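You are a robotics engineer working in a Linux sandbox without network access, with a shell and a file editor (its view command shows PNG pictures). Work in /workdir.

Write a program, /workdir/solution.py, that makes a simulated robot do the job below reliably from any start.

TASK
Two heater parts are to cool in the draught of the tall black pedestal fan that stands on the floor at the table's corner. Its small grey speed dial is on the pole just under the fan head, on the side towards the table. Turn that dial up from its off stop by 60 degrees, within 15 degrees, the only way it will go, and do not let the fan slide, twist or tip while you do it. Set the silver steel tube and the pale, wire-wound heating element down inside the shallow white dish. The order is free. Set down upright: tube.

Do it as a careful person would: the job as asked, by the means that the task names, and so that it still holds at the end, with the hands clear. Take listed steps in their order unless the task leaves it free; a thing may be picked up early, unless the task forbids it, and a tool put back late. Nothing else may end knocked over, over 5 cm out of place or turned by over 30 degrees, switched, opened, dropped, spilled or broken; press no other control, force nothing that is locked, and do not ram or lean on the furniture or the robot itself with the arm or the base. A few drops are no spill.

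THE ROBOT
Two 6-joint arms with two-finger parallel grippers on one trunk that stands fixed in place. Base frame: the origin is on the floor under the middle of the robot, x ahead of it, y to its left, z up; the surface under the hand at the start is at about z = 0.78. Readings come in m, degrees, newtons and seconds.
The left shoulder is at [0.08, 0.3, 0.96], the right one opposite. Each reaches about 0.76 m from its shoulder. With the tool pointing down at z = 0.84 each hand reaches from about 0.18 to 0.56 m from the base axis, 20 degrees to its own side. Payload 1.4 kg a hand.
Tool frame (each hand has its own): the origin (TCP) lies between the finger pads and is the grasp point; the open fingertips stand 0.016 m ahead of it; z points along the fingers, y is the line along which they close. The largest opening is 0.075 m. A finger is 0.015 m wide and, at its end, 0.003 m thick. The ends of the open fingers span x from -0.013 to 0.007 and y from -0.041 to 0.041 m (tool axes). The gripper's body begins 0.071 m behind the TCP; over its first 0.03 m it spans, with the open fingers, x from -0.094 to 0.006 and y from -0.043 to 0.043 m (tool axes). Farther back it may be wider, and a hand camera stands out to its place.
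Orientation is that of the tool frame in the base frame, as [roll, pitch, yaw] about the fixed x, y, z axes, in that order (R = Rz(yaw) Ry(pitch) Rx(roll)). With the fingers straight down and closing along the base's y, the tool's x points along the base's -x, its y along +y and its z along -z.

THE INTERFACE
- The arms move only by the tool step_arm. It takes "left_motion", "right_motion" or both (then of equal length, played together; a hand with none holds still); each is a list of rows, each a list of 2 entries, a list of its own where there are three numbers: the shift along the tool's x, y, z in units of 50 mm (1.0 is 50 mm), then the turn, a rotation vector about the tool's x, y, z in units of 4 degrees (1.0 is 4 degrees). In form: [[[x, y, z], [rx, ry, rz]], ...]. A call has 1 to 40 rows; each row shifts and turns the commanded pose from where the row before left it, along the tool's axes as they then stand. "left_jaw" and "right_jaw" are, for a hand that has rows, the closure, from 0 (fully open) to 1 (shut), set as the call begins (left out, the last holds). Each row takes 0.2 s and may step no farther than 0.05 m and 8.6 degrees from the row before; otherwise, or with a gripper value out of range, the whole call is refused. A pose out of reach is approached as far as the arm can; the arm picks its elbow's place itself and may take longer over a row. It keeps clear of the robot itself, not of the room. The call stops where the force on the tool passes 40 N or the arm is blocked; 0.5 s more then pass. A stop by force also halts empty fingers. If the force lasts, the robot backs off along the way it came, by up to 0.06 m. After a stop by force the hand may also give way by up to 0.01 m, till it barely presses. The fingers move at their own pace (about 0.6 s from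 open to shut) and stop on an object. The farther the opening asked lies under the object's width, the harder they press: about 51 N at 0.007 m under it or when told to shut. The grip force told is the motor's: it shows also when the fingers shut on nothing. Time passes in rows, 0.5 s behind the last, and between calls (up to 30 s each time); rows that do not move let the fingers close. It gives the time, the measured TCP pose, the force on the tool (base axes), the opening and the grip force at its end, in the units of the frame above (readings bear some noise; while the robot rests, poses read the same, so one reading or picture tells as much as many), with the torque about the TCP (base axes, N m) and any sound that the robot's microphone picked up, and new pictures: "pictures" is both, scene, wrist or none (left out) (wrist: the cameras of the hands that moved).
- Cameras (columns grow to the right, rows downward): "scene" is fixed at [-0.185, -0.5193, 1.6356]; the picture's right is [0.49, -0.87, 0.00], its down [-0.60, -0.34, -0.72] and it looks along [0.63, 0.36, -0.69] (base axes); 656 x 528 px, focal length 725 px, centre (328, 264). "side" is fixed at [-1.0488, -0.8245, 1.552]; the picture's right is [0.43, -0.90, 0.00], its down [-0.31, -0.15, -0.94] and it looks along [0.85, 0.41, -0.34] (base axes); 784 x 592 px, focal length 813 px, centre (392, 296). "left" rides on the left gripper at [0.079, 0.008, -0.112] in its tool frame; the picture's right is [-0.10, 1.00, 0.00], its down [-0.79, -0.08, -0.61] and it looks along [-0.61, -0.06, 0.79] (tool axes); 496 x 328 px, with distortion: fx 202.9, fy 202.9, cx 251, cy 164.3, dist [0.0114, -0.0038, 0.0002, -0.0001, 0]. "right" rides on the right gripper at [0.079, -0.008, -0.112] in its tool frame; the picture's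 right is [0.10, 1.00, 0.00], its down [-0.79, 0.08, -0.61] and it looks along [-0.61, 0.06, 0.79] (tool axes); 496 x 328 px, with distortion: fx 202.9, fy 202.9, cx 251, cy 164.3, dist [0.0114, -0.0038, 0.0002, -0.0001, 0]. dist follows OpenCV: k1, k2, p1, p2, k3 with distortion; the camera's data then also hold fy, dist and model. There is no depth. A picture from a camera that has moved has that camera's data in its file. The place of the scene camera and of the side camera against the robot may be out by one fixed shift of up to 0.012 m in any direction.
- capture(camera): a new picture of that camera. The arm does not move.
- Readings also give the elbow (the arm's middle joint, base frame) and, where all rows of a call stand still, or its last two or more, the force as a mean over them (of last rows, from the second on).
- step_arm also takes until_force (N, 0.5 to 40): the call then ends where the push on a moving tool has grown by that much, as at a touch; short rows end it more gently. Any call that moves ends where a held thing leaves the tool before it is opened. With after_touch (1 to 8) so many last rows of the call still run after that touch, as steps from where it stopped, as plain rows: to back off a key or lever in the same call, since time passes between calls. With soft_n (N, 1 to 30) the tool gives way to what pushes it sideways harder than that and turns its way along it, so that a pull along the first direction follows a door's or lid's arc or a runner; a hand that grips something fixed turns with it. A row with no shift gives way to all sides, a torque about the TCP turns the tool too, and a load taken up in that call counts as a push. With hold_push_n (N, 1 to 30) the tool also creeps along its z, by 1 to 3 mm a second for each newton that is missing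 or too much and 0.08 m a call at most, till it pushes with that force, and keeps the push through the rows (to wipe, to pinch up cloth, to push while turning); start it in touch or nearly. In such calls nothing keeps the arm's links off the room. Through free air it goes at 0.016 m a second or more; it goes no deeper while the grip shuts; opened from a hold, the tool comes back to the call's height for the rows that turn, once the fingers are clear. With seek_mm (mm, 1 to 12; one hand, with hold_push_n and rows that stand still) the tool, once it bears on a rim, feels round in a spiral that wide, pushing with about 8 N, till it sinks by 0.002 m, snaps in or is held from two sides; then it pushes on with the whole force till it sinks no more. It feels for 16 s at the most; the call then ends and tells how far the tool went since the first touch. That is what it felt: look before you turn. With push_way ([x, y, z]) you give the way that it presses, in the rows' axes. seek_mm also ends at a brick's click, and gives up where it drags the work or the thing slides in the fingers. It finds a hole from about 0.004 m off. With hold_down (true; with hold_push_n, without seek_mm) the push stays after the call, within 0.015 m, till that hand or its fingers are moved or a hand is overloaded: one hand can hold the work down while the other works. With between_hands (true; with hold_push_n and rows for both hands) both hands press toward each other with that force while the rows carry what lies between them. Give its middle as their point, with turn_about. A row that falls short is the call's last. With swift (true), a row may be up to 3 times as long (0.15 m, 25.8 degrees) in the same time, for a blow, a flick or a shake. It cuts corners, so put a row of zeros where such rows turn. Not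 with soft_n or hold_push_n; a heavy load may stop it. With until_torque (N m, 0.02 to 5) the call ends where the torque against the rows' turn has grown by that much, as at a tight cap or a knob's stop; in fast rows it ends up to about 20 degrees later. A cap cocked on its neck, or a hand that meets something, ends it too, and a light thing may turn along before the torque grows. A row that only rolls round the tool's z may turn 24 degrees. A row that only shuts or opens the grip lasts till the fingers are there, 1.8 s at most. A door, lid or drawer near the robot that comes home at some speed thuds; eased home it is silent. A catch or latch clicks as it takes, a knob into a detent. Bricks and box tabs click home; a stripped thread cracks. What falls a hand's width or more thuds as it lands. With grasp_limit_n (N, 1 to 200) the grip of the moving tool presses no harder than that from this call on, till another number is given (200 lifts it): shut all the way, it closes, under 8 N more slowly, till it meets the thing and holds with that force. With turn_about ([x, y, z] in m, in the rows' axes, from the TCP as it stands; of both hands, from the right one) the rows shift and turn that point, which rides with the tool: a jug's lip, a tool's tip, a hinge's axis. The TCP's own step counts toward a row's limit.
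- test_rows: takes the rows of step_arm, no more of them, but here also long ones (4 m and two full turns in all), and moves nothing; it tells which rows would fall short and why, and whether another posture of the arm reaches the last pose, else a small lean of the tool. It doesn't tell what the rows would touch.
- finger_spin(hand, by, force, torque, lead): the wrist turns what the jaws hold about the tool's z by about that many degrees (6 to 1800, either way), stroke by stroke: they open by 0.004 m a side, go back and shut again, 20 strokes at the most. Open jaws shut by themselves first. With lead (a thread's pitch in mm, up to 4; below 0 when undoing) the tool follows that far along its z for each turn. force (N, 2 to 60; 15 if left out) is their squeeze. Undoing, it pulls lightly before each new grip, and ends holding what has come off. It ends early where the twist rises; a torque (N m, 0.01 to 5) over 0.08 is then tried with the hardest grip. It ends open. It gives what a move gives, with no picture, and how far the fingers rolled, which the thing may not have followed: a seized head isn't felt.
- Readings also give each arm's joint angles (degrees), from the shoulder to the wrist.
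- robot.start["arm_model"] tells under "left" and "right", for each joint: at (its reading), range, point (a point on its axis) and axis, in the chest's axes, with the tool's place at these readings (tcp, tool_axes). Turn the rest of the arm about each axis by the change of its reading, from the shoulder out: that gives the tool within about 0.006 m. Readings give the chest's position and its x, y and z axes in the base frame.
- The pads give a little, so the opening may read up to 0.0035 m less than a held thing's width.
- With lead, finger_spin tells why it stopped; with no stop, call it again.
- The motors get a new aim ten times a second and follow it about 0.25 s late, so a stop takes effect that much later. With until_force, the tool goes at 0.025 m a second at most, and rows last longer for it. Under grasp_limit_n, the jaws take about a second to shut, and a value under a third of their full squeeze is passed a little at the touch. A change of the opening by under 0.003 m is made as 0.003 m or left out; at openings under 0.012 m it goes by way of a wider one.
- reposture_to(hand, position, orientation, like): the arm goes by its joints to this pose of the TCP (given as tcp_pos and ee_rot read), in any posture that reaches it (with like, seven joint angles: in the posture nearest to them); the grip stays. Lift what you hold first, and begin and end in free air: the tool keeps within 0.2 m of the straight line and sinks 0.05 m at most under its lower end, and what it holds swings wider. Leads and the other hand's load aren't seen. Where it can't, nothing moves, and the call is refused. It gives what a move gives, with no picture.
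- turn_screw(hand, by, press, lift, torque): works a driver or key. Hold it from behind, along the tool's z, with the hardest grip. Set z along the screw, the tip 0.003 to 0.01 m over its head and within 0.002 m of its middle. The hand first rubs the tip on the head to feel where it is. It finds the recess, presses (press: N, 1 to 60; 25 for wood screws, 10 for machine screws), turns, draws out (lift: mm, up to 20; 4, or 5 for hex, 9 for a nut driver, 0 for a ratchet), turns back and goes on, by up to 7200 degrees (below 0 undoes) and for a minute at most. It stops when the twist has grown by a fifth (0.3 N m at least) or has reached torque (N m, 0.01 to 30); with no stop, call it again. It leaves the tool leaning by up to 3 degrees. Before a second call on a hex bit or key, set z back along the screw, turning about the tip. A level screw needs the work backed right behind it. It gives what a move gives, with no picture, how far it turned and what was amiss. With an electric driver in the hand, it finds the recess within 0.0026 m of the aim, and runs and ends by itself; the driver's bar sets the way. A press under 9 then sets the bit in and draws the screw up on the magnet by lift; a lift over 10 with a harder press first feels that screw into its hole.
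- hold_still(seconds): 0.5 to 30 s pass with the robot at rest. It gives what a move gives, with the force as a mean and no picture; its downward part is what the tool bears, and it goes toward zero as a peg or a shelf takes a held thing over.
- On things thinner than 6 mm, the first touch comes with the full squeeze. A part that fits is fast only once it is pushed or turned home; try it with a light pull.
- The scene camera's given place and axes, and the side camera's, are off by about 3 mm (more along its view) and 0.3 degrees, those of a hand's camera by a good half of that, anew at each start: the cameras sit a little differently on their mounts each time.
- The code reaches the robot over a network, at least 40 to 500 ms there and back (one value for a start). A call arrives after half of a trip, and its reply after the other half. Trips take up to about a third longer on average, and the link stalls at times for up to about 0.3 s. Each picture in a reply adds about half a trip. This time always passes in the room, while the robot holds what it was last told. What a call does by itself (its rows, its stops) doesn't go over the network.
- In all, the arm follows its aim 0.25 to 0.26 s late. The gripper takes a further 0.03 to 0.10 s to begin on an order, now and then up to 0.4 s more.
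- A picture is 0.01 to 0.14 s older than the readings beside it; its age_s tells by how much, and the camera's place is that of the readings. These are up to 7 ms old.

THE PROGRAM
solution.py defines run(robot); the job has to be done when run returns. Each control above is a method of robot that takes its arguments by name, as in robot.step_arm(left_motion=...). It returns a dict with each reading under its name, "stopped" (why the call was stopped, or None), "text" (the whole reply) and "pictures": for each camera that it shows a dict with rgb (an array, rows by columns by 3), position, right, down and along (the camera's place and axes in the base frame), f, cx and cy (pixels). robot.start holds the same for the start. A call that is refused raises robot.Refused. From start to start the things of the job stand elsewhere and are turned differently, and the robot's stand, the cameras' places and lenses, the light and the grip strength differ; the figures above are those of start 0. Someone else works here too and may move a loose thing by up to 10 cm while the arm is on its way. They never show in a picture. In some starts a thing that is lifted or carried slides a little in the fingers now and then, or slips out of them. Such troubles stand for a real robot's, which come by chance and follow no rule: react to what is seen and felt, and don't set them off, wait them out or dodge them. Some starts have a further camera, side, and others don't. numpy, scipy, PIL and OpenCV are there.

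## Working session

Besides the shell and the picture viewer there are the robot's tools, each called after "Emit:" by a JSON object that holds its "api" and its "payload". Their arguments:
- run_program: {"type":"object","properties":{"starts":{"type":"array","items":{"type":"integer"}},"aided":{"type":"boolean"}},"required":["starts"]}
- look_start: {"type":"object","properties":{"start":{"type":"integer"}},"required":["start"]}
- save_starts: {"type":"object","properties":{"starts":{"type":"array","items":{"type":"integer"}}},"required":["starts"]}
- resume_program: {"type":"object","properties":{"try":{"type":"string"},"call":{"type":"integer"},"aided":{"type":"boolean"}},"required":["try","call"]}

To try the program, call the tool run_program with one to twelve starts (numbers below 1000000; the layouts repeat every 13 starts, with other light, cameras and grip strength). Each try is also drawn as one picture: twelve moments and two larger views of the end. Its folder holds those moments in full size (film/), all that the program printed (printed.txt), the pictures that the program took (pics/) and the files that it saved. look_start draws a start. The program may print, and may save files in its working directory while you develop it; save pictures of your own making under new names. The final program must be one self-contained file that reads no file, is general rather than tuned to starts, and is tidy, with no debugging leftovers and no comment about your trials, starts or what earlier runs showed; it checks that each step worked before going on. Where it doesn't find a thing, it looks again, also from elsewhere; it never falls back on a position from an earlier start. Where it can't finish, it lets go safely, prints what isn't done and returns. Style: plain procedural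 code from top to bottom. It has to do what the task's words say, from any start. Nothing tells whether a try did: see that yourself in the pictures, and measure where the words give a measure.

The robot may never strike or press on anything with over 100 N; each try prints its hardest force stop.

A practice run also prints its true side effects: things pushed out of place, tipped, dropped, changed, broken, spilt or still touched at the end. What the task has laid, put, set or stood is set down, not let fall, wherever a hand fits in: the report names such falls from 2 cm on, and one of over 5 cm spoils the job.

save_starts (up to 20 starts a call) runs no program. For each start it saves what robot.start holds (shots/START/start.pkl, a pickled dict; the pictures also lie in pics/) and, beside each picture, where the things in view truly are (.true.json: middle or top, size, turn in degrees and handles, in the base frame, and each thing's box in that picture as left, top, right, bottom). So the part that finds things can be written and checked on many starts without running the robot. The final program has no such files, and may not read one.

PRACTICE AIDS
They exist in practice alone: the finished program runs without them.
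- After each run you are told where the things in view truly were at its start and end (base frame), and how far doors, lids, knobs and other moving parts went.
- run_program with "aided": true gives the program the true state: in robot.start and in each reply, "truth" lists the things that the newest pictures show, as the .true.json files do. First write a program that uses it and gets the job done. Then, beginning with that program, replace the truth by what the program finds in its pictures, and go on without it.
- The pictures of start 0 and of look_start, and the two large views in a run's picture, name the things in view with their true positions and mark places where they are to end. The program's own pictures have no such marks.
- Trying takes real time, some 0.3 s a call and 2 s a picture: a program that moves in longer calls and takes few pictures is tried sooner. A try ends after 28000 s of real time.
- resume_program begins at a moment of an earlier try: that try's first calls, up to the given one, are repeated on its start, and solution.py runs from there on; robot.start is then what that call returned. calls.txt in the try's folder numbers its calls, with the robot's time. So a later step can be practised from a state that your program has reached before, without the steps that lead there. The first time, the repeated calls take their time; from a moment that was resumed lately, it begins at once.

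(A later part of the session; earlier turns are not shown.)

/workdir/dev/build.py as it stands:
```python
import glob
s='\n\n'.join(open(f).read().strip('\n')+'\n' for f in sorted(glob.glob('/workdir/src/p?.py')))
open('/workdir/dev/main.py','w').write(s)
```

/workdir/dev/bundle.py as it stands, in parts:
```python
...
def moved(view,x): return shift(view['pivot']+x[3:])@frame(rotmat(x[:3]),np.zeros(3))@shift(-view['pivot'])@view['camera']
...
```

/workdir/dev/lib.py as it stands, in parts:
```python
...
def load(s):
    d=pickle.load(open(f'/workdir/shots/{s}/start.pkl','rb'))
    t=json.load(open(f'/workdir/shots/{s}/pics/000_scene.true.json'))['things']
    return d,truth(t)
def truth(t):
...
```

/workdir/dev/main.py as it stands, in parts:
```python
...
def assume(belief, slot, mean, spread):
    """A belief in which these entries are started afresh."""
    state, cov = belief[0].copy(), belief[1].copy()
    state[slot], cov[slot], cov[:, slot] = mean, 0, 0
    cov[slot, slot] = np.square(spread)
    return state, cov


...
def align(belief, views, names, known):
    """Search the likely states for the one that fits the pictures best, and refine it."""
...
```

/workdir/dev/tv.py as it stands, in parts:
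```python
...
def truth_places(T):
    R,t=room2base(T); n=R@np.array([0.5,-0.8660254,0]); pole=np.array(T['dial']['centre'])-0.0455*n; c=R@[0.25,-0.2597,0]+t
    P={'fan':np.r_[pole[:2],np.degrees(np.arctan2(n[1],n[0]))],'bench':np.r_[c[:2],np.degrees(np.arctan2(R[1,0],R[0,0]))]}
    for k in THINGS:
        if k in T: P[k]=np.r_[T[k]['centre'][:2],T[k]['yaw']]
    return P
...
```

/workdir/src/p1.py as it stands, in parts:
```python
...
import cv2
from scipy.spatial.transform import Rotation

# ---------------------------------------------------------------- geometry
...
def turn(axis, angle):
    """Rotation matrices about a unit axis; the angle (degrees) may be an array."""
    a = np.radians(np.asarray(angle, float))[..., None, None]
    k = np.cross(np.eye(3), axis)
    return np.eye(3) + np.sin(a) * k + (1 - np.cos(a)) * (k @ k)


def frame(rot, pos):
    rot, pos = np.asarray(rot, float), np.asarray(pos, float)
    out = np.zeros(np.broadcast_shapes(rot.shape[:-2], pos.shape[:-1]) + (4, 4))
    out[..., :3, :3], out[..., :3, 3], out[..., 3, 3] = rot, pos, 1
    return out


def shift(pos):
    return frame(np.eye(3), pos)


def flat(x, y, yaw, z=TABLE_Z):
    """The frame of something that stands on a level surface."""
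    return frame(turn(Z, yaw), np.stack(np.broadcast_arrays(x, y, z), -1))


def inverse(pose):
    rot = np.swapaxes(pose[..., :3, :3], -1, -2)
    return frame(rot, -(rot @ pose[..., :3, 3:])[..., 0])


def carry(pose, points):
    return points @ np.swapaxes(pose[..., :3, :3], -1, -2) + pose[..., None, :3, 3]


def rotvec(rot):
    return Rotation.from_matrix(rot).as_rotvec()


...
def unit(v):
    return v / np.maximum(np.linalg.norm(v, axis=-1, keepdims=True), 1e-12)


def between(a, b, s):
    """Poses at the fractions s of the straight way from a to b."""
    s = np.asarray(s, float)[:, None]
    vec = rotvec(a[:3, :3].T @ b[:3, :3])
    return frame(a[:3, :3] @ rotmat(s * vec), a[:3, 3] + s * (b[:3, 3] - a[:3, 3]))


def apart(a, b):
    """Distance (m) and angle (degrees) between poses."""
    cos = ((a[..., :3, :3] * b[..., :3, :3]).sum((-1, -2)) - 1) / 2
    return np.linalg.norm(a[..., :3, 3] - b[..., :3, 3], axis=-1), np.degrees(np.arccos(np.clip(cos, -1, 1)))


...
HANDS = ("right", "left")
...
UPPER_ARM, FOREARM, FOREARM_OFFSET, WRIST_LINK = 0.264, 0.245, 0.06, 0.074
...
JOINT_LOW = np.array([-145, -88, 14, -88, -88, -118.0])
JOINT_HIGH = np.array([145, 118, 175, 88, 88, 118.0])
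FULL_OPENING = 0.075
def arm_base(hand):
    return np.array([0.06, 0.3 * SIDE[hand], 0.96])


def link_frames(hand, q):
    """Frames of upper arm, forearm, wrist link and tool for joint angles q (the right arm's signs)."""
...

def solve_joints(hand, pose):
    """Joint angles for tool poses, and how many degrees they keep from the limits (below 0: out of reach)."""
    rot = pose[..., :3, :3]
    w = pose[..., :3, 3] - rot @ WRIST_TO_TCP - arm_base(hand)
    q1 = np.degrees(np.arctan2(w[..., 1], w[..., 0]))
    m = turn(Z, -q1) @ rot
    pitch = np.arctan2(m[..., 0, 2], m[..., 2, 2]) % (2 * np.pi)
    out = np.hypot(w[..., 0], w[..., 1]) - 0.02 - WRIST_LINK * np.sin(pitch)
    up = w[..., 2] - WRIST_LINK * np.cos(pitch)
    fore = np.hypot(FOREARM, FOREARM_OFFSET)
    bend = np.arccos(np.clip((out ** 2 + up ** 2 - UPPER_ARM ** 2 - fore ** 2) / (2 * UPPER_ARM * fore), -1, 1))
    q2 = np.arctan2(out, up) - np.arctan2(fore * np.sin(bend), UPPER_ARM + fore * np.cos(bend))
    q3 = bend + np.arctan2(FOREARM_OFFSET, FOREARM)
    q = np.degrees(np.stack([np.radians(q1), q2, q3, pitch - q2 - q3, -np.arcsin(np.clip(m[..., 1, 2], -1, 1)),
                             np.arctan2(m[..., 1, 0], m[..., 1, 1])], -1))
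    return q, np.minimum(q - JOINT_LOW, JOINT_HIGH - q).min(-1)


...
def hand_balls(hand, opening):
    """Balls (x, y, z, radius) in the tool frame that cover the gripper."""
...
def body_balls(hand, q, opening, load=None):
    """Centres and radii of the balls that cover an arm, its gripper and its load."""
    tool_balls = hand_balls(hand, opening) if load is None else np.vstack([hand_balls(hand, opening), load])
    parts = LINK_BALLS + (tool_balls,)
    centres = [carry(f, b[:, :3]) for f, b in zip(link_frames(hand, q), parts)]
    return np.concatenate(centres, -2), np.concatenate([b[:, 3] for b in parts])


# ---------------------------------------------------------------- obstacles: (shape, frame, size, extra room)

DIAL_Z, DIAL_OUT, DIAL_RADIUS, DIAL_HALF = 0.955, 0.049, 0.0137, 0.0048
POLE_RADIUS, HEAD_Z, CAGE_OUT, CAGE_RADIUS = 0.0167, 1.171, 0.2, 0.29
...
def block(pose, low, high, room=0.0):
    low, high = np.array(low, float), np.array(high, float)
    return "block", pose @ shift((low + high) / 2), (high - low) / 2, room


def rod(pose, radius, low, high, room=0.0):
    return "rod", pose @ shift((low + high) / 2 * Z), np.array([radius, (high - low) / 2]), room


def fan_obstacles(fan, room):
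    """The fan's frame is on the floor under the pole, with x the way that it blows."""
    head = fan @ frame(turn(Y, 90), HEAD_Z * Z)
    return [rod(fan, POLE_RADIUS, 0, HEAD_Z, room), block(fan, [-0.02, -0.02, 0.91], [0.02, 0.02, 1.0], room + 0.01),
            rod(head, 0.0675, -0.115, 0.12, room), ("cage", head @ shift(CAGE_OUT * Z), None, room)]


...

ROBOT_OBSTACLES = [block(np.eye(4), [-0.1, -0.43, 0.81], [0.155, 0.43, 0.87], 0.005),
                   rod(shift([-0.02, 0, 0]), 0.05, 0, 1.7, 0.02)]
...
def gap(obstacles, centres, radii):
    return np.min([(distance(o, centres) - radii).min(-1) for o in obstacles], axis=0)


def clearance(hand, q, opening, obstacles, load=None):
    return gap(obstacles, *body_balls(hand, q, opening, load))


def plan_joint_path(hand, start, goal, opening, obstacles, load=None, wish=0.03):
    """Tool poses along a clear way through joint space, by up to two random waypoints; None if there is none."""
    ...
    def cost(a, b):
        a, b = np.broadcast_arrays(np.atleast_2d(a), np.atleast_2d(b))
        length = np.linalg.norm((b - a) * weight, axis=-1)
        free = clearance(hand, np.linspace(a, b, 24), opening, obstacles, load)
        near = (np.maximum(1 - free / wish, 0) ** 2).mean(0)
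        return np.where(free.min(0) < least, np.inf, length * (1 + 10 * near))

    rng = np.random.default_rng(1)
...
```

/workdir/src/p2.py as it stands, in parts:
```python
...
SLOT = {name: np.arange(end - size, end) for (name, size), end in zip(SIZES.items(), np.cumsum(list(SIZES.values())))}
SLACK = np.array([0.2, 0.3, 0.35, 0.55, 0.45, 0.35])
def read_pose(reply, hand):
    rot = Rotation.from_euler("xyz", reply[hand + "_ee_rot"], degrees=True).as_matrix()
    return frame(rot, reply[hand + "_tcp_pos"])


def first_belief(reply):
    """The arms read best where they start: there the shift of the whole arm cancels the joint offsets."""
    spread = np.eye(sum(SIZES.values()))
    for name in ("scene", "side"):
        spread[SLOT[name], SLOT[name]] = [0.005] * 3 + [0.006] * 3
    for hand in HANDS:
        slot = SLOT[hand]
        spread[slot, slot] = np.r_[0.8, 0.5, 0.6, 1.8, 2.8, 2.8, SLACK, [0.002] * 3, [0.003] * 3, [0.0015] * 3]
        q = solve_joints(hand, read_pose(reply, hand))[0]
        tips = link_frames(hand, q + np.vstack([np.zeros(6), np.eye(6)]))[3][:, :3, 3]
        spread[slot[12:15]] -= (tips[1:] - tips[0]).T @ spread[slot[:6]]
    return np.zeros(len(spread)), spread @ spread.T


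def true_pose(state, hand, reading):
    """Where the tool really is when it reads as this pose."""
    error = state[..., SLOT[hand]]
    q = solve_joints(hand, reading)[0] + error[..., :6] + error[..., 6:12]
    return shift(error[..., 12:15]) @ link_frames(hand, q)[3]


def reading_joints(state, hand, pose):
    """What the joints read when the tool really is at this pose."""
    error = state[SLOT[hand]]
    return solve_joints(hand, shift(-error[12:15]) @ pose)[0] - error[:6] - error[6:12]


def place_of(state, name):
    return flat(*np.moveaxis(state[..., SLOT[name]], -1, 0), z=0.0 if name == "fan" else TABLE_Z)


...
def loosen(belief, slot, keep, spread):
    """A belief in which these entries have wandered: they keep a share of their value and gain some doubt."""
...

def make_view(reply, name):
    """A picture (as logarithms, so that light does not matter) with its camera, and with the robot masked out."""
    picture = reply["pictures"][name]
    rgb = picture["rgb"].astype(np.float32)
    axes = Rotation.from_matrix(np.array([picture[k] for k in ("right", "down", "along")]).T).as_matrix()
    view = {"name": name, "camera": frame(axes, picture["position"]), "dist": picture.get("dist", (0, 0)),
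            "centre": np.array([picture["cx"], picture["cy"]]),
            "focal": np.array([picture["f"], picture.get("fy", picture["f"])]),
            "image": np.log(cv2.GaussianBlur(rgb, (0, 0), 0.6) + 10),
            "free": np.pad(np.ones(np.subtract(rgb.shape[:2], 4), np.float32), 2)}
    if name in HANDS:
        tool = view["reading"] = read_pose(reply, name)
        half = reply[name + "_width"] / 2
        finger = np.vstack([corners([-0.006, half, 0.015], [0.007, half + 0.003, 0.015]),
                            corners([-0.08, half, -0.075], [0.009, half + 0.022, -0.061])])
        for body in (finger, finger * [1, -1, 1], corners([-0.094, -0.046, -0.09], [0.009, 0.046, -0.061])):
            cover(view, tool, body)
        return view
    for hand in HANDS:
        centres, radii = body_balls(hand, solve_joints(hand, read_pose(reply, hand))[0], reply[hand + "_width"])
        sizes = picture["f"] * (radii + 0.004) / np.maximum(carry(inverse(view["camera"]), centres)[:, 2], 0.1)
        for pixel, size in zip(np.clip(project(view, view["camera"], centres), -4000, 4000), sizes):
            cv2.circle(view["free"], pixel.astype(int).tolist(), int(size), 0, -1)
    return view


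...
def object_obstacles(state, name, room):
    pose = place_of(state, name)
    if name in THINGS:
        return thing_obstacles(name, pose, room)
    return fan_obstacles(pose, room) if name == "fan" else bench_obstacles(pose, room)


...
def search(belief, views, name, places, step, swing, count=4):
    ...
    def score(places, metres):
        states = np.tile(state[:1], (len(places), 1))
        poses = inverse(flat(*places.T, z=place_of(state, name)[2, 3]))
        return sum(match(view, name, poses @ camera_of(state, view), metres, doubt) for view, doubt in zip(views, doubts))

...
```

View /workdir/v/a.png

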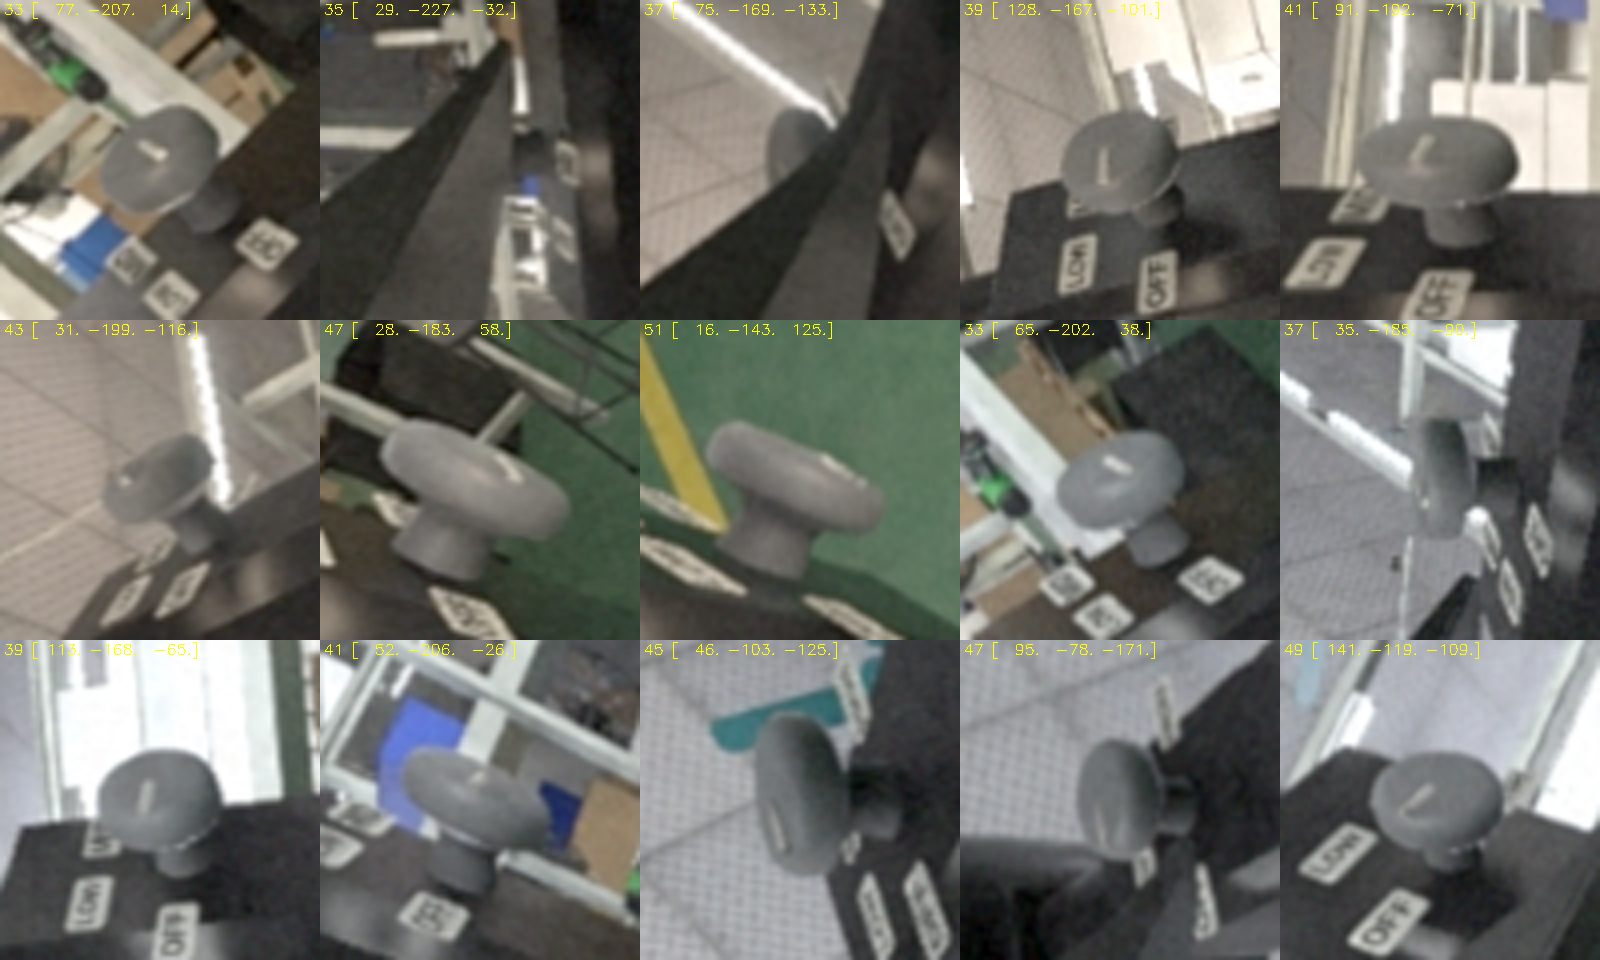

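```bash
cd /workdir; python - <<'E'
import re
p=open('src/p1.py').read()
p=p.replace('''def solve_joints(hand, pose):
    """Joint angles for tool poses, and how many degrees they keep from the limits (below 0: out of reach)."""
''','''def joint_margin(q):
    """How many degrees the joints keep from their limits and from a tight fold (below 0: out of reach)."""
    fold = np.maximum(q[..., 1] + 15, 140 - q[..., 2])
    return np.minimum(np.minimum(q - JOINT_LOW, JOINT_HIGH - q).min(-1), fold)


def solve_joints(hand, pose):
    """The joint angles for tool poses."""
''')
p=p.replace('''    q = np.degrees(np.stack([np.radians(q1), q2, q3, pitch - q2 - q3, -np.arcsin(np.clip(m[..., 1, 2], -1, 1)),
                             np.arctan2(m[..., 1, 0], m[..., 1, 1])], -1))
    return q, np.minimum(q - JOINT_LOW, JOINT_HIGH - q).min(-1)
''','''    return np.degrees(np.stack([np.radians(q1), q2, q3, pitch - q2 - q3, -np.arcsin(np.clip(m[..., 1, 2], -1, 1)),
                                np.arctan2(m[..., 1, 0], m[..., 1, 1])], -1))
''')
p=p.replace('''        free = clearance(hand, np.linspace(a, b, 24), opening, obstacles, load)
        near = (np.maximum(1 - free / wish, 0) ** 2).mean(0)
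        return np.where(free.min(0) < least, np.inf, length * (1 + 10 * near))
''','''        way = np.linspace(a, b, 24)
        free = clearance(hand, way, opening, obstacles, load)
        near = (np.maximum(1 - free / wish, 0) ** 2).mean(0)
        return np.where((free.min(0) < least) | (joint_margin(way).min(0) < -3), np.inf, length * (1 + 10 * near))
''')
open('src/p1.py','w').write(p)
p=open('src/p2.py').read()
p=p.replace('solve_joints(hand, read_pose(reply, hand))[0]','solve_joints(hand, read_pose(reply, hand))').replace('solve_joints(hand, reading)[0]','solve_joints(hand, reading)').replace('@ pose)[0] -','@ pose) -')
p=p.replace("        states = np.tile(state[:1], (len(places), 1))\n","")
open('src/p2.py','w').write(p)
E
grep -n "solve_joints" src/*.py
cat > src/p3.py <<'E'
# ---------------------------------------------------------------- moving
# The job is one dictionary: the robot, its last reply, the belief, the objects found so far, and for each hand the
# commanded pose, the way its joints last moved, its joints at the last look, and the balls that cover its load.


def start_job(robot):
    reply = robot.start
    return {"robot": robot, "reply": reply, "belief": first_belief(reply), "known": [],
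            "command": {hand: read_pose(reply, hand) for hand in HANDS},
            "lean": {hand: np.zeros(6) for hand in HANDS},
            "looked": {hand: solve_joints(hand, read_pose(reply, hand)) for hand in HANDS},
            "load": dict.fromkeys(HANDS)}


def place(job, name):
    return place_of(job["belief"][0], name)


def joints_read(job, hand):
    return solve_joints(hand, read_pose(job["reply"], hand))


def tool_pose(job, hand):
    return true_pose(job["belief"][0], hand, read_pose(job["reply"], hand))


def opening_of(job, hand):
    return job["reply"][hand + "_width"]


def surroundings(job, hand, room, without=()):
    other = HANDS[hand == "right"]
    centres, radii = body_balls(other, joints_read(job, other), opening_of(job, other))
    obstacles = [o for name in job["known"] if name not in without for o in object_obstacles(job["belief"][0], name, room)]
    return obstacles + ROBOT_OBSTACLES + [("balls", np.eye(4), np.c_[centres, radii][::2], 0.03)]


def leeway(job, hand, poses, opening, obstacles, load=None):
    """How far the arm keeps from the obstacles at these poses (-1 where it cannot reach), and its joints there."""
    q = solve_joints(hand, poses)
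    reached = np.minimum(joint_margin(q), joint_margin(reading_joints(job["belief"][0], hand, poses))) > 4
    free = np.full(reached.shape, -1.0)
    if reached.any():
        free[reached] = clearance(hand, q[reached], opening, obstacles, load)
    return free, q


def send(job, hand, poses, opening=None, **options):
    """Command these poses, one a row. Returns why the arm stopped, or None."""
    steps = inverse(np.concatenate([job["command"][hand][None], poses[:-1]])) @ poses
    rows = np.stack([steps[:, :3, 3] / 0.05, np.degrees(rotvec(steps[:, :3, :3])) / 4], 1).tolist()
    if opening is not None:
        options[hand + "_jaw"] = float(np.clip(1 - opening / FULL_OPENING, 0, 1))
    job["reply"] = reply = job["robot"].step_arm(**{hand + "_motion": rows}, **options)
    lost = reply["stopped"] or apart(poses[-1], read_pose(reply, hand))[0] > 0.035
    job["command"][hand] = read_pose(reply, hand) if lost else poses[-1]
    return reply["stopped"]


def dead_band(hand, q):
    """How far each joint trails its command because of friction, in degrees."""
    reach = np.linalg.norm((link_frames(hand, q)[3][:3, 3] - arm_base(hand))[:2])
    return np.array([0.2, 1.45 * reach, 0.35, 0.35, 0.33, 0.28])


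def follow(job, hand, poses, speed=0.1, **options):
    """Lead the tool through these true poses, with a soft start and stop and with friction made up for."""
    q = np.vstack([joints_read(job, hand), reading_joints(job["belief"][0], hand, poses)])
    path = link_frames(hand, q)[3]
    metres, degrees = apart(path[:-1], path[1:])
    way = np.r_[0, np.cumsum(np.maximum(metres, degrees * max(0.003, speed / 30)) + 1e-9)]
    count = int(np.ceil(way[-1] / (speed * 0.2))) + 2
    ramp = np.minimum(np.minimum(np.arange(count), np.arange(count)[::-1]) + 0.7, 2)
    q = np.stack([np.interp(np.r_[0, np.cumsum(ramp)] / ramp.sum() * way[-1], way, c) for c in q.T], -1)
    lean, aims = job["lean"][hand], []
    sag = solve_joints(hand, job["command"][hand]) - q[0] - lean * dead_band(hand, q[0])
    for before, after in zip(q, q[1:]):
        lean = np.clip(lean + (after - before) / 0.15, -1, 1)
        aims.append(after + sag + lean * dead_band(hand, after))
    job["lean"][hand], aims = lean, link_frames(hand, np.array(aims))[3]
    for first in range(0, count, 40):
        stopped = send(job, hand, aims[first:first + 40], **options)
        if stopped:
            return stopped
    return None


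def glide(job, hand, goal, speed=0.08, **options):
    return follow(job, hand, between(tool_pose(job, hand), goal, np.linspace(0.1, 1, 10)), speed, **options)


def settle(job, hand, goal, within=0.001, tries=4):
    """Lead the soft arm on until it has come to the goal. Returns the distance that is left."""
    for _ in range(tries):
        metres, degrees = apart(tool_pose(job, hand), goal)
        if (metres < within and degrees < 1) or glide(job, hand, goal, 0.04):
            break
    return apart(tool_pose(job, hand), goal)[0]


def set_jaws(job, hand, opening, rows=3, **options):
    return send(job, hand, np.array([job["command"][hand]] * rows), opening, **options)


def travel(job, hand, goal, room=0.015, speed=0.18, **options):
    """Go to a pose round the obstacles. Returns whether the arm got there."""
    start, end = solve_joints(hand, np.array([tool_pose(job, hand), goal]))
    path = plan_joint_path(hand, start, end, opening_of(job, hand), surroundings(job, hand, room), job["load"][hand])
    return path is not None and not follow(job, hand, path, speed, **options)


# ---------------------------------------------------------------- looking


def photograph(job, name):
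    """A new picture; if it is a hand's, the slack of that arm's joints has changed by as much as they moved."""
    job["reply"] = job["robot"].capture(camera=name)
    if name in HANDS:
        q = joints_read(job, name)
        keep = min(0.9, np.exp(-np.linalg.norm(q - job["looked"][name]) / 40))
        job["belief"] = loosen(job["belief"], SLOT[name][6:12], keep, SLACK * np.sqrt(1 - keep ** 2))
        job["looked"][name] = q
    return make_view(job["reply"], name)


def camera_mount(job, hand):
    """The hand's camera in its tool frame."""
    start = job["robot"].start
    return inverse(read_pose(start, hand)) @ camera_frame(start["pictures"][hand])


def aim_camera(job, hand, target, eyes, rng):
    """Tool poses, at random rolls, that put the camera at these places with the target in view above the fingers."""
    ahead = unit(target - eyes)
    right = unit(np.cross(rng.normal(size=eyes.shape), ahead))
    rot = np.stack([right, np.cross(ahead, right), ahead], -1)
    rot = rot @ turn(X, -rng.uniform(0, 24, len(eyes))) @ turn(Y, rng.uniform(-25, 25, len(eyes)))
    return frame(rot, eyes) @ inverse(camera_mount(job, hand))
E
python - <<'E'
p=open('/workdir/src/p2.py').read()
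p=p.replace('''def make_view(reply, name):''','''def camera_frame(picture):
    axes = np.array([picture[k] for k in ("right", "down", "along")]).T
    return frame(Rotation.from_matrix(axes).as_matrix(), picture["position"])


def make_view(reply, name):''')
p=p.replace('''    axes = Rotation.from_matrix(np.array([picture[k] for k in ("right", "down", "along")]).T).as_matrix()
''','').replace('"camera": frame(axes, picture["position"])','"camera": camera_frame(picture)')
open('/workdir/src/p2.py','w').write(p)
E
cd dev; python build.py; cat > d2.py <<'E'
from tv import *
fan=flat(0.,0.,0.,0.); obs=fan_obstacles(fan,0)
def grip(swing,skew,off,depth):
    rot=turn(X,-swing)@turn(Z,skew)@np.array([-X,np.cross(Y,-X),Y]).T
    return frame(rot,[DIAL_OUT+off,0,DIAL_Z])@shift(depth*Z)
sw=np.arange(-30,41,10.); print(sw)
for off in(0,.002,.004):
  for skew in(-15,-19,-23):
    for depth in(0,-.004):
        B=hand_balls('right',0.034); c=carry(grip(sw,skew,off,depth),B[:,:3])
        print(off,skew,depth,' '.join('%3d/%3d'%(a*1000,b*1000) for a,b in zip(gap(obs[:2],c,B[:,3]),gap(obs[2:],c,B[:,3]))))
E
python d2.py
```

```text
src/p1.py:107:def solve_joints(hand, pose):
src/p2.py:25:        q = solve_joints(hand, read_pose(reply, hand))
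src/p2.py:34:    q = solve_joints(hand, reading) + error[..., :6] + error[..., 6:12]
src/p2.py:41:    return solve_joints(hand, shift(-error[12:15]) @ pose) - error[:6] - error[6:12]
src/p2.py:124:        centres, radii = body_balls(hand, solve_joints(hand, read_pose(reply, hand)), reply[hand + "_width"])
[-30. -20. -10.   0.  10.  20.  30.  40.]
0 -15 0   0/ 24   2/ 14   4/ 11   5/  7   4/  4   2/  1   0/ -1   0/ -3
0 -15 -0.004   0/ 28   2/ 17   4/ 12   5/  9   4/  6   2/  2   0/  0   0/ -3
0 -19 0  -3/ 33   0/ 22   1/ 17   3/ 14   1/ 11   0/  7  -3/  4  -3/  2
0 -19 -0.004  -3/ 36   0/ 25   2/ 19   3/ 16   2/ 12   0/  9  -3/  6  -4/  3
0 -23 0  -6/ 41  -2/ 30   0/ 24   1/ 21   0/ 17  -2/ 14  -6/ 11  -6/  8
0 -23 -0.004  -6/ 45  -2/ 34   0/ 26   1/ 22   0/ 19  -2/ 15  -6/ 12  -7/  9
0.002 -15 0   1/ 22   4/ 12   6/  9   7/  5   6/  2   4/  0   1/ -3   1/ -5
0.002 -15 -0.004   2/ 26   4/ 15   6/ 10   7/  7   6/  4   4/  0   2/ -2   0/ -5
0.002 -19 0  -1/ 31   1/ 20   3/ 15   5/ 12   3/  9   1/  5  -1/  2  -1/  0
0.002 -19 -0.004  -1/ 34   1/ 23   4/ 17   5/ 14   4/ 10   1/  7  -1/  4  -2/  1
0.002 -23 0  -4/ 39  -1/ 28   1/ 22   3/ 19   1/ 15  -1/ 12  -4/  9  -4/  6
0.002 -23 -0.004  -4/ 43  -1/ 32   1/ 24   3/ 20   1/ 17  -1/ 13  -4/ 10  -5/  7
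0.004 -15 0   3/ 20   6/ 10   8/  7   9/  3   8/  0   6/ -2   3/ -5   3/ -7
0.004 -15 -0.004   3/ 24   6/ 13   8/  8   9/  5   8/  2   6/ -1   3/ -4   2/ -7
0.004 -19 0   0/ 29   3/ 18   5/ 13   7/ 10   5/  7   3/  3   0/  0   0/ -1
0.004 -19 -0.004   0/ 32   3/ 21   6/ 15   7/ 12   6/  8   3/  5   0/  2   0/  0
0.004 -23 0  -2/ 37   0/ 26   3/ 20   5/ 17   3/ 13   0/ 10  -2/  7  -2/  4
0.004 -23 -0.004  -2/ 41   0/ 30   3/ 22   5/ 18   3/ 15   0/ 11  -2/  8  -3/  5
```

```bash
cd /workdir; cat > src/p4.py <<'E'
# ---------------------------------------------------------------- the dial
# The cage leaves no room in front of the dial, so the hand takes it by the rim from the side and swings round its axis.

DIAL_TURN, DIAL_OPENING = 60, 0.044


def dial_grip(job, side, swing, back=0.0):
    """The tool at the dial's rim, swung the way that turns it up; side 1 is the side of the OFF mark."""
    level = frame(turn(Z, -19 * side) @ np.array([-X, side * Z, side * Y]).T, [DIAL_OUT + 0.004, -side * (back + 0.003), 0])
    return place(job, "fan") @ frame(turn(X, -np.asarray(swing)), DIAL_Z * Z) @ level


def choose_dial_grip(job):
    """The hand, the side and the first angle of the 20 degree stroke that has the most room."""
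    options, swings = [], np.arange(-25, 26, 2.5)
    for hand in HANDS:
        for side in (1, -1):
            poses = np.array([dial_grip(job, side, swings, back) for back in (0, 0.04, 0.08)])
            free, q = leeway(job, hand, poses, DIAL_OPENING, surroundings(job, hand, 0))
            worth = (free + 0.0002 * np.minimum(joint_margin(q), 20)).min(0) - 0.003 * np.abs(q[0, :, 4]) / 45
            options += [(worth[i:i + 9].min(), hand, side, swings[i]) for i in range(len(swings) - 8)]
    return max(options)


def watch_fan(job, hand):
    """Look at the fan with a hand's camera. Returns the picture, or None if the fan was not recognised in it."""
    view = photograph(job, hand)
    belief, _, tally = align(job["belief"], [view], ["fan"], job["known"])
    found, visible = tally["fan"]
    print("fan", tally["fan"].round(), belief[0][SLOT["fan"]], belief[0][SLOT[hand]][:12].round(1))
    if found < max(12, 0.4 * visible):
        return None
    job["belief"] = belief
    return view


def go_to_dial_view(job, hand, side, room, rng):
    """Bring the camera to where it sees the face of the dial."""
    fan, knob = place(job, "fan"), np.array([DIAL_OUT, 0, DIAL_Z])
    offsets = rng.uniform([0.02, -0.24 * side, -0.12], [0.12, -0.05 * side, 0.14], (12000, 3))
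    poses = aim_camera(job, hand, carry(fan, knob[None]), carry(fan, knob + offsets), rng)
    free, q = leeway(job, hand, poses, opening_of(job, hand), surroundings(job, hand, 0))
    ranges = np.linalg.norm(offsets, axis=1)
    strange = np.linalg.norm((q - solve_joints(hand, dial_grip(job, side, 0, 0.05))) * [1, 1, 1, 1, 1, 0.5], axis=1)
    worth = np.log(offsets[:, 0] / ranges ** 2) + 3 * offsets[:, 2] - strange / 120 + 60 * np.minimum(free - room, 0)
    return any(travel(job, hand, poses[i], room / 2) for i in np.argsort(-worth)[:4] if free[i] > room / 2)
E
cat > dev/ex.py <<'E'
import sys; sys.path.insert(0,'/workdir/dev')
from tv import *
class Rec:
    def __init__(s,robot):
        s.r=robot; s.start=robot.start; s.Refused=robot.Refused; s.log=[('start',{},robot.start)]
    def __getattr__(s,n):
        f=getattr(s.r,n)
        def g(**k):
            r=f(**k); s.log.append((n,k,r)); return r
        return g
    def save(s): pickle.dump(s.log,open('log.pkl','wb'))
def aided_job(robot):
    job=start_job(robot); T=truth(robot.start['truth']); P=truth_places(T)
    for k in P: job['belief']=assume(job['belief'],SLOT[k],P[k],[.006,.006,2]); job['known'].append(k)
    return job,P
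def dial_now(job):
    for c in('side','scene'):
        try: r=job['robot'].capture(camera=c)
        except Exception as e: continue
        T=truth(r['truth'])
        if 'dial' in T: return T['dial']['now'],T['dial']['centre']
def st(job,hand,tag,goal=None):
    r=job['reply']; e=inverse(place(job,'fan'))@tool_pose(job,hand)
    print(tag,'t',r['t'],r['stopped'],'F',r[hand+'_contact_force'],'T',r[hand+'_ft_torque'],'w',r[hand+'_width'],r[hand+'_finger_force'],'tcp',((e[:3,3]-[DIAL_OUT,0,DIAL_Z])*1000).round(1),'' if goal is None else 'off %.1f mm %.1f deg'%(apart(goal,tool_pose(job,hand))[0]*1000,apart(goal,tool_pose(job,hand))[1]),[v for k,v in r.items() if 'sound' in k])
E
cat > solution.py <<'E'
import sys; sys.path.insert(0,'/workdir/dev')
from ex import *
def run(robot):
    robot=Rec(robot); job,P=aided_job(robot); rng=np.random.default_rng(0)
    try:
        w,hand,side,sw=choose_dial_grip(job); print(w,hand,side,sw,P)
        glide(job,hand,shift(0.04*Z)@tool_pose(job,hand),opening=DIAL_OPENING)
        print(go_to_dial_view(job,hand,side,0.035,rng)); st(job,hand,'view'); watch_fan(job,hand)
        print(go_to_dial_view(job,hand,side,0.015,rng)); st(job,hand,'view'); watch_fan(job,hand)
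        w,hand,side,sw=choose_dial_grip(job); print(w,hand,side,sw)
        print(travel(job,hand,dial_grip(job,side,sw,0.08),0.01)); st(job,hand,'stand',dial_grip(job,side,sw,0.08)); watch_fan(job,hand)
        for back in(0.04,0.0):
            g=dial_grip(job,side,sw,back); glide(job,hand,g,0.04); st(job,hand,'in',g); settle(job,hand,g); st(job,hand,'settled',g); watch_fan(job,hand); st(job,hand,'seen',dial_grip(job,side,sw,back))
        for k in range(3):
            g=dial_grip(job,side,sw); settle(job,hand,g); st(job,hand,'settled',g)
            set_jaws(job,hand,0,7,grasp_limit_n=10); st(job,hand,'shut',g); print(dial_now(job))
            follow(job,hand,dial_grip(job,side,sw+np.linspace(2,20,10)),0.03); st(job,hand,'swung',dial_grip(job,side,sw+20)); print(dial_now(job)); watch_fan(job,hand)
            set_jaws(job,hand,DIAL_OPENING); st(job,hand,'open',dial_grip(job,side,sw+20)); print(dial_now(job))
            follow(job,hand,dial_grip(job,side,sw+np.linspace(18,0,10)),0.05); st(job,hand,'back',g)
        glide(job,hand,dial_grip(job,side,sw,0.08),0.05); print(dial_now(job))
        print(go_to_dial_view(job,hand,side,0.015,rng)); st(job,hand,'view'); watch_fan(job,hand)
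    finally: robot.save()
E
cd dev; python build.py; cat > t4.py <<'E'
from tv import *
for s in range(13):
    d,T=load(s); P=truth_places(T)
    class R: start=d
    job=start_job(R)
    for k in P: job['belief']=assume(job['belief'],SLOT[k],P[k],[.006,.006,2]); job['known'].append(k)
    t=time.time(); o=choose_dial_grip(job); print(s,o,solve_joints(o[1],dial_grip(job,o[2],o[3]+np.array([0,20]))).round().tolist(),time.time()-t)
    def tr(job,hand,g,room):
        e=(inverse(place(job,'fan'))@g@camera_mount(job,hand))[:3,3]-[DIAL_OUT,0,DIAL_Z]; q=solve_joints(hand,g)
        print('   ',e,q.round(),clearance(hand,q,.075,surroundings(job,hand,0)).round(3),plan_joint_path(hand,joints_read(job,hand),q,.075,surroundings(job,hand,room)) is not None,time.time()-t); return True
    main.travel=tr
    for room in(.035,.015): go_to_dial_view(job,o[1],o[2],room,np.random.default_rng(0))
E
python t4.py
```

```text
0 (np.float64(0.008499308441215832), 'right', 1, np.float64(-10.0)) [[39.0, 65.0, 78.0, -64.0, 27.0, 88.0], [39.0, 53.0, 79.0, -31.0, 27.0, 92.0]] 0.032843589782714844
    [ 0.116 -0.151 -0.103] [ 37.  60. 100. -78.  -5. -62.] 0.044 False 3.188610315322876
    [ 0.099 -0.123 -0.077] [ 34.  54. 100. -77. -21. -45.] 0.02 True 6.334350109100342
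1 (np.float64(0.006371760233413196), 'right', 1, np.float64(-2.5)) [[32.0, 44.0, 114.0, -71.0, 21.0, 90.0], [32.0, 32.0, 109.0, -33.0, 21.0, 91.0]] 0.025841712951660156
    [ 0.098 -0.191 -0.055] [ 33.  31. 132. -60.  -2. -66.] 0.035 False 2.9764909744262695
    [ 0.106 -0.143 -0.068] [ 29.  40. 129. -82. -18. -61.] 0.02 False 5.665761470794678
2 (np.float64(0.006577878419105871), 'right', 1, np.float64(-5.0)) [[42.0, 55.0, 94.0, -65.0, 31.0, 89.0], [42.0, 44.0, 90.0, -28.0, 31.0, 94.0]] 0.023791074752807617
    [ 0.098 -0.191 -0.055] [ 45.  39. 115. -51.   9. -64.] 0.035 False 2.7371928691864014
    [ 0.099 -0.123 -0.077] [ 38.  48. 113. -84. -18. -46.] 0.02 True 6.095444679260254
3 (np.float64(0.006958554171055951), 'left', 1, np.float64(-7.5)) [[-28.0, 54.0, 100.0, -73.0, -39.0, 98.0], [-28.0, 41.0, 99.0, -35.0, -38.0, 77.0]] 0.03170347213745117
    [ 0.115 -0.178 -0.099] [-38.  54. 103. -71. -75. -61.] 0.037 True 2.3846495151519775
    [ 0.07  -0.164 -0.037] [-34.  42. 110. -84. -60. -27.] 0.016 True 4.647106409072876
4 (np.float64(0.007944266182621292), 'right', 1, np.float64(-7.5)) [[34.0, 58.0, 91.0, -66.0, 23.0, 89.0], [34.0, 47.0, 89.0, -33.0, 23.0, 91.0]] 0.031198740005493164
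    [ 0.116 -0.151 -0.103] [ 31.  57. 108. -84. -10. -61.] 0.044 True 2.704815626144409
    [ 0.099 -0.123 -0.077] [ 28.  51. 108. -82. -27. -43.] 0.02 True 6.088446140289307
5 (np.float64(0.009146397381756832), 'left', 1, np.float64(-10.0)) [[-7.0, 73.0, 59.0, -53.0, -18.0, 96.0], [-7.0, 63.0, 60.0, -23.0, -18.0, 84.0]] 0.019731521606445312
    [ 0.102 -0.151 -0.084] [ -8.  78.  69. -77. -36. -75.] 0.037 True 2.5223000049591064
    [ 0.099 -0.123 -0.077] [-14.  75.  61. -78. -67. -31.] 0.017 True 4.9411420822143555
6 (np.float64(0.00578245266556085), 'right', 1, np.float64(0.0)) [[-17.0, 41.0, 117.0, -68.0, 17.0, 90.0], [-17.0, 30.0, 110.0, -30.0, 17.0, 89.0]] 0.021712064743041992
    [ 0.081 -0.189 -0.036] [-14.  27. 136. -68.  -3. -63.] 0.035 False 2.9770913124084473
    [ 0.092 -0.151 -0.024] [-14.  39. 127. -75.  -2. -82.] 0.013 True 6.713686227798462
7 (np.float64(0.007876984570055982), 'left', 1, np.float64(-10.0)) [[-23.0, 72.0, 64.0, -57.0, -34.0, 100.0], [-23.0, 60.0, 64.0, -23.0, -34.0, 80.0]] 0.0325169563293457
    [ 0.102 -0.151 -0.084] [-26.  79.  68. -84. -52. -66.] 0.037 True 2.3606128692626953
    [ 0.106 -0.143 -0.068] [-30.  68.  71. -60. -77. -63.] 0.018 True 4.472096920013428
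8 (np.float64(0.008449632778167572), 'right', 1, np.float64(-10.0)) [[39.0, 85.0, 36.0, -41.0, 28.0, 88.0], [39.0, 74.0, 37.0, -10.0, 28.0, 92.0]] 0.033411264419555664
    [ 0.116 -0.151 -0.103] [ 38.  71.  74. -63.  -4. -62.] 0.045 True 2.712162494659424
    [ 0.099 -0.123 -0.077] [ 35.  65.  74. -62. -20. -45.] 0.02 True 5.4663097858428955
9 (np.float64(0.007944266182621292), 'right', 1, np.float64(-7.5)) [[34.0, 58.0, 91.0, -66.0, 23.0, 89.0], [34.0, 47.0, 89.0, -33.0, 23.0, 91.0]] 0.03144359588623047
    [ 0.116 -0.151 -0.103] [ 31.  57. 108. -83. -10. -61.] 0.044 False 3.0074985027313232
    [ 0.099 -0.123 -0.077] [ 28.  51. 108. -82. -27. -43.] 0.02 True 6.103003263473511
10 (np.float64(0.006958554171055951), 'left', 1, np.float64(-7.5)) [[-28.0, 54.0, 100.0, -73.0, -39.0, 98.0], [-28.0, 41.0, 99.0, -35.0, -38.0, 77.0]] 0.03154277801513672
    [ 0.115 -0.178 -0.099] [-38.  54. 103. -71. -75. -61.] 0.037 True 2.4602906703948975
    [ 0.07  -0.164 -0.037] [-34.  42. 110. -84. -60. -27.] 0.017 True 4.953071355819702
11 (np.float64(0.007944266182621292), 'right', 1, np.float64(-7.5)) [[34.0, 58.0, 91.0, -66.0, 23.0, 89.0], [34.0, 47.0, 89.0, -33.0, 23.0, 91.0]] 0.03547215461730957
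    [ 0.116 -0.151 -0.103] [ 31.  57. 108. -83. -10. -61.] 0.045 False 2.885591983795166
    [ 0.099 -0.123 -0.077] [ 28.  51. 108. -82. -27. -43.] 0.02 True 6.159116506576538
12 (np.float64(0.009146397381756832), 'left', 1, np.float64(-10.0)) [[-7.0, 73.0, 59.0, -53.0, -18.0, 96.0], [-7.0, 63.0, 60.0, -23.0, -18.0, 84.0]] 0.022913217544555664
    [ 0.102 -0.151 -0.084] [ -8.  77.  70. -77. -36. -75.] 0.036 True 2.7061753273010254
    [ 0.099 -0.123 -0.077] [-14.  75.  61. -78. -67. -31.] 0.018 True 4.859947443008423
```

```bash
cd /workdir; python - <<'E'
p=open('src/p1.py').read()
p=p.replace('''from scipy.spatial.transform import Rotation
''','''from scipy.sparse import csr_matrix
from scipy.sparse.csgraph import dijkstra
from scipy.spatial import cKDTree
from scipy.spatial.transform import Rotation
''')
p=p.replace('# ---------------------------------------------------------------- obstacles: (shape, frame, size, extra room)','# ---------------------------------------------------------------- obstacles: (shape, frame, half sizes, extra room)')
p=p.replace('np.array([radius, (high - low) / 2]), room','np.array([radius, radius, (high - low) / 2]), room')
p=p.replace('''            rod(head, 0.0675, -0.115, 0.12, room), ("cage", head @ shift(CAGE_OUT * Z), None, room)]''','''            rod(head, 0.0675, -0.115, 0.12, room), ("cage", *rod(head, CAGE_RADIUS, CAGE_OUT - 0.08, CAGE_OUT + 0.08, room)[1:])]''')
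a=p.index('ROBOT_OBSTACLES =')
p=p[:a]+'''def arm_obstacles(hand, q, room):
    upper, fore, wrist, tool = link_frames(hand, q)
    return [rod(upper, 0.052, -0.05, UPPER_ARM + 0.05, room), block(wrist, [-0.1, -0.04, -0.1], [0.01, 0.04, 0.04], room),
            rod(fore @ shift(-FOREARM_OFFSET * X), 0.05, -0.02, FOREARM + 0.04, room),
            block(tool, [-0.095, -0.06, -0.2], [0.1, 0.06, 0.016], room)]


ROBOT_OBSTACLES = [block(np.eye(4), [-0.1, -0.43, 0.81], [0.155, 0.43, 0.87], 0.005),
                   rod(shift([-0.02, 0, 0]), 0.05, 0, 1.7, 0.02)]


def distance(obstacle, points):
    shape, pose, half, room = obstacle
    x, y, z = np.abs(np.tensordot(pose[:3, :3], points - pose[:3, 3], (0, -1)))
    if shape == "block":
        beyond = [x - half[0], y - half[1], z - half[2]]
    else:
        radius = np.sqrt(x * x + y * y)
        depth = half[2] if shape == "rod" else np.interp(radius, [0.145, 0.235, 0.29], [0.08, 0.062, 0.02])
        beyond = [radius - half[0], z - depth]
    return np.sqrt(sum(np.maximum(d, 0) ** 2 for d in beyond)) + np.minimum(np.max(beyond, 0), 0) - room


def gap(obstacles, centres, radii, most=0.05):
    """The least distance between sets of balls and the obstacles, counted up to a limit."""
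    points, sizes = centres.reshape(-1, 3), np.broadcast_to(radii, centres.shape[:-1]).ravel()
    columns, margins = np.ascontiguousarray(points.T, np.float32), (sizes + most).astype(np.float32)
    least = np.full(len(points), most)
    for obstacle in obstacles:
        _, pose, half, room = obstacle
        bounds = zip(columns, pose[:3, 3].tolist(), (np.abs(pose[:3, :3]) @ half + room).tolist())
        near = np.flatnonzero(np.all([np.abs(c - middle) - extent < margins for c, middle, extent in bounds], 0))
        least[near] = np.minimum(least[near], distance(obstacle, points[near]) - sizes[near])
    return least.reshape(centres.shape[:-1]).min(-1)


def clearance(hand, q, opening, obstacles, load=None):
    return gap(obstacles, *body_balls(hand, q, opening, load))


def plan_joint_path(hand, start, goal, opening, obstacles, load=None, wish=0.03):
    """Tool poses along a clear way through joint space, found in a random road map; None if there is none."""
    weight, ends = np.array([1, 1, 0.8, 0.5, 0.4, 0.25]) / 120, np.array([start, goal])
    end_gaps = clearance(hand, ends, opening, obstacles, load)
    least = min(end_gaps.min() - 0.002, 0.005)

    def best_route(nodes, i, j, checks):
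        way = np.linspace(nodes[i], nodes[j], checks + 2)[1:-1]
        free = clearance(hand, way, opening, obstacles, load)
        crowding = (np.maximum(1 - free / wish, 0) ** 2).mean(0)
        cost = 0.005 + np.linalg.norm((nodes[i] - nodes[j]) * weight, axis=-1) * (1 + 10 * crowding)
        clear = (free.min(0) > least) & (joint_margin(way).min(0) > -3)
        graph = csr_matrix((cost[clear], (i[clear], j[clear])), (len(nodes), len(nodes)))
        before, route = dijkstra(graph, False, len(nodes) - 1, True)[1], [0]
        while before[route[-1]] >= 0:
            route.append(before[route[-1]])
        return nodes[route] if len(route) > 1 else None

    direct, rng = np.linspace(start, goal, 40), np.random.default_rng(0)
    enough = np.clip(np.linspace(*end_gaps, 40) - 0.003, least, wish)
    if np.all(clearance(hand, direct, opening, obstacles, load) > enough) and joint_margin(direct).min() > -3:
        return link_frames(hand, direct)[3]
    for count in (250, 500, 800):
        nodes = start + rng.uniform(-0.3, 1.3, (6 * count, 1)).clip(0, 1) * (goal - start)
        nodes += rng.normal(size=nodes.shape) * rng.uniform(3, 35, (len(nodes), 1)) * [0.5, 1, 1, 1, 1, 1]
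        nodes = nodes[joint_margin(nodes) > 8]
        nodes = nodes[clearance(hand, nodes, opening, obstacles, load) > least + 0.01]
        nodes = np.vstack([start, nodes[:count], goal])
        j = cKDTree(nodes * weight).query(nodes * weight, min(12, len(nodes)))[1]
        pairs = np.unique(np.sort(np.c_[np.repeat(j[:, 0], j.shape[1] - 1), j[:, 1:].ravel()], 1), axis=0)
        route = best_route(nodes, *pairs.T, 4)
        if route is not None:
            route = best_route(route, *np.triu_indices(len(route), 1), 40)
        if route is not None:
            return link_frames(hand, np.vstack([np.linspace(a, b, 30) for a, b in zip(route, route[1:])]))[3]
    return None

'''
open('src/p1.py','w').write(p)
p=open('src/p3.py').read()
p=p.replace('''    centres, radii = body_balls(other, joints_read(job, other), opening_of(job, other))
''','').replace('''[("balls", np.eye(4), np.c_[centres, radii][::2], 0.03)]''','arm_obstacles(other, joints_read(job, other), 0.03)')
open('src/p3.py','w').write(p)
E
cd dev; python build.py; sed -i "s/is not None,time.time()-t); return True/is not None,round(time.time()-t,1)); return True/" t4.py; python t4.py | grep -v float
```

```text
    [ 0.116 -0.151 -0.103] [ 37.  60. 100. -78.  -5. -62.] 0.044 True 0.3
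    [ 0.099 -0.123 -0.077] [ 34.  54. 100. -77. -21. -45.] 0.02 True 0.6
    [ 0.098 -0.191 -0.055] [ 33.  31. 132. -60.  -2. -66.] 0.035 True 0.3
    [ 0.106 -0.143 -0.068] [ 29.  40. 129. -82. -18. -61.] 0.02 True 0.6
    [ 0.098 -0.191 -0.055] [ 45.  39. 115. -51.   9. -64.] 0.035 True 0.3
    [ 0.099 -0.123 -0.077] [ 38.  48. 113. -84. -18. -46.] 0.02 True 0.6
    [ 0.115 -0.178 -0.099] [-38.  54. 103. -71. -75. -61.] 0.037 True 0.2
    [ 0.07  -0.164 -0.037] [-34.  42. 110. -84. -60. -27.] 0.016 True 0.4
    [ 0.116 -0.151 -0.103] [ 31.  57. 108. -84. -10. -61.] 0.044 True 0.2
    [ 0.099 -0.123 -0.077] [ 28.  51. 108. -82. -27. -43.] 0.02 True 0.5
    [ 0.102 -0.151 -0.084] [ -8.  78.  69. -77. -36. -75.] 0.037 True 0.2
    [ 0.099 -0.123 -0.077] [-14.  75.  61. -78. -67. -31.] 0.017 True 0.4
    [ 0.081 -0.189 -0.036] [-14.  27. 136. -68.  -3. -63.] 0.035 True 0.3
    [ 0.092 -0.151 -0.024] [-14.  39. 127. -75.  -2. -82.] 0.013 True 0.5
    [ 0.102 -0.151 -0.084] [-26.  79.  68. -84. -52. -66.] 0.037 True 0.2
    [ 0.106 -0.143 -0.068] [-30.  68.  71. -60. -77. -63.] 0.018 True 0.4
    [ 0.072 -0.199 -0.009] [-31.  44. 108. -84. -52. -50.] 0.036 True 0.2
    [ 0.106 -0.143 -0.068] [-33.  60.  89. -73. -79. -60.] 0.018 True 0.4
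    [ 0.116 -0.151 -0.103] [ 31.  57. 108. -83. -10. -61.] 0.044 True 0.3
    [ 0.099 -0.123 -0.077] [ 28.  51. 108. -82. -27. -43.] 0.02 True 0.5
    [ 0.115 -0.178 -0.099] [-38.  54. 103. -71. -75. -61.] 0.037 True 0.2
    [ 0.07  -0.164 -0.037] [-34.  42. 110. -84. -60. -27.] 0.017 True 0.4
    [ 0.116 -0.151 -0.103] [ 31.  57. 108. -83. -10. -61.] 0.045 True 0.4
    [ 0.099 -0.123 -0.077] [ 28.  51. 108. -82. -27. -43.] 0.02 True 0.8
    [ 0.102 -0.151 -0.084] [ -8.  77.  70. -77. -36. -75.] 0.036 True 0.4
    [ 0.099 -0.123 -0.077] [-14.  75.  61. -78. -67. -31.] 0.018 True 0.6
```

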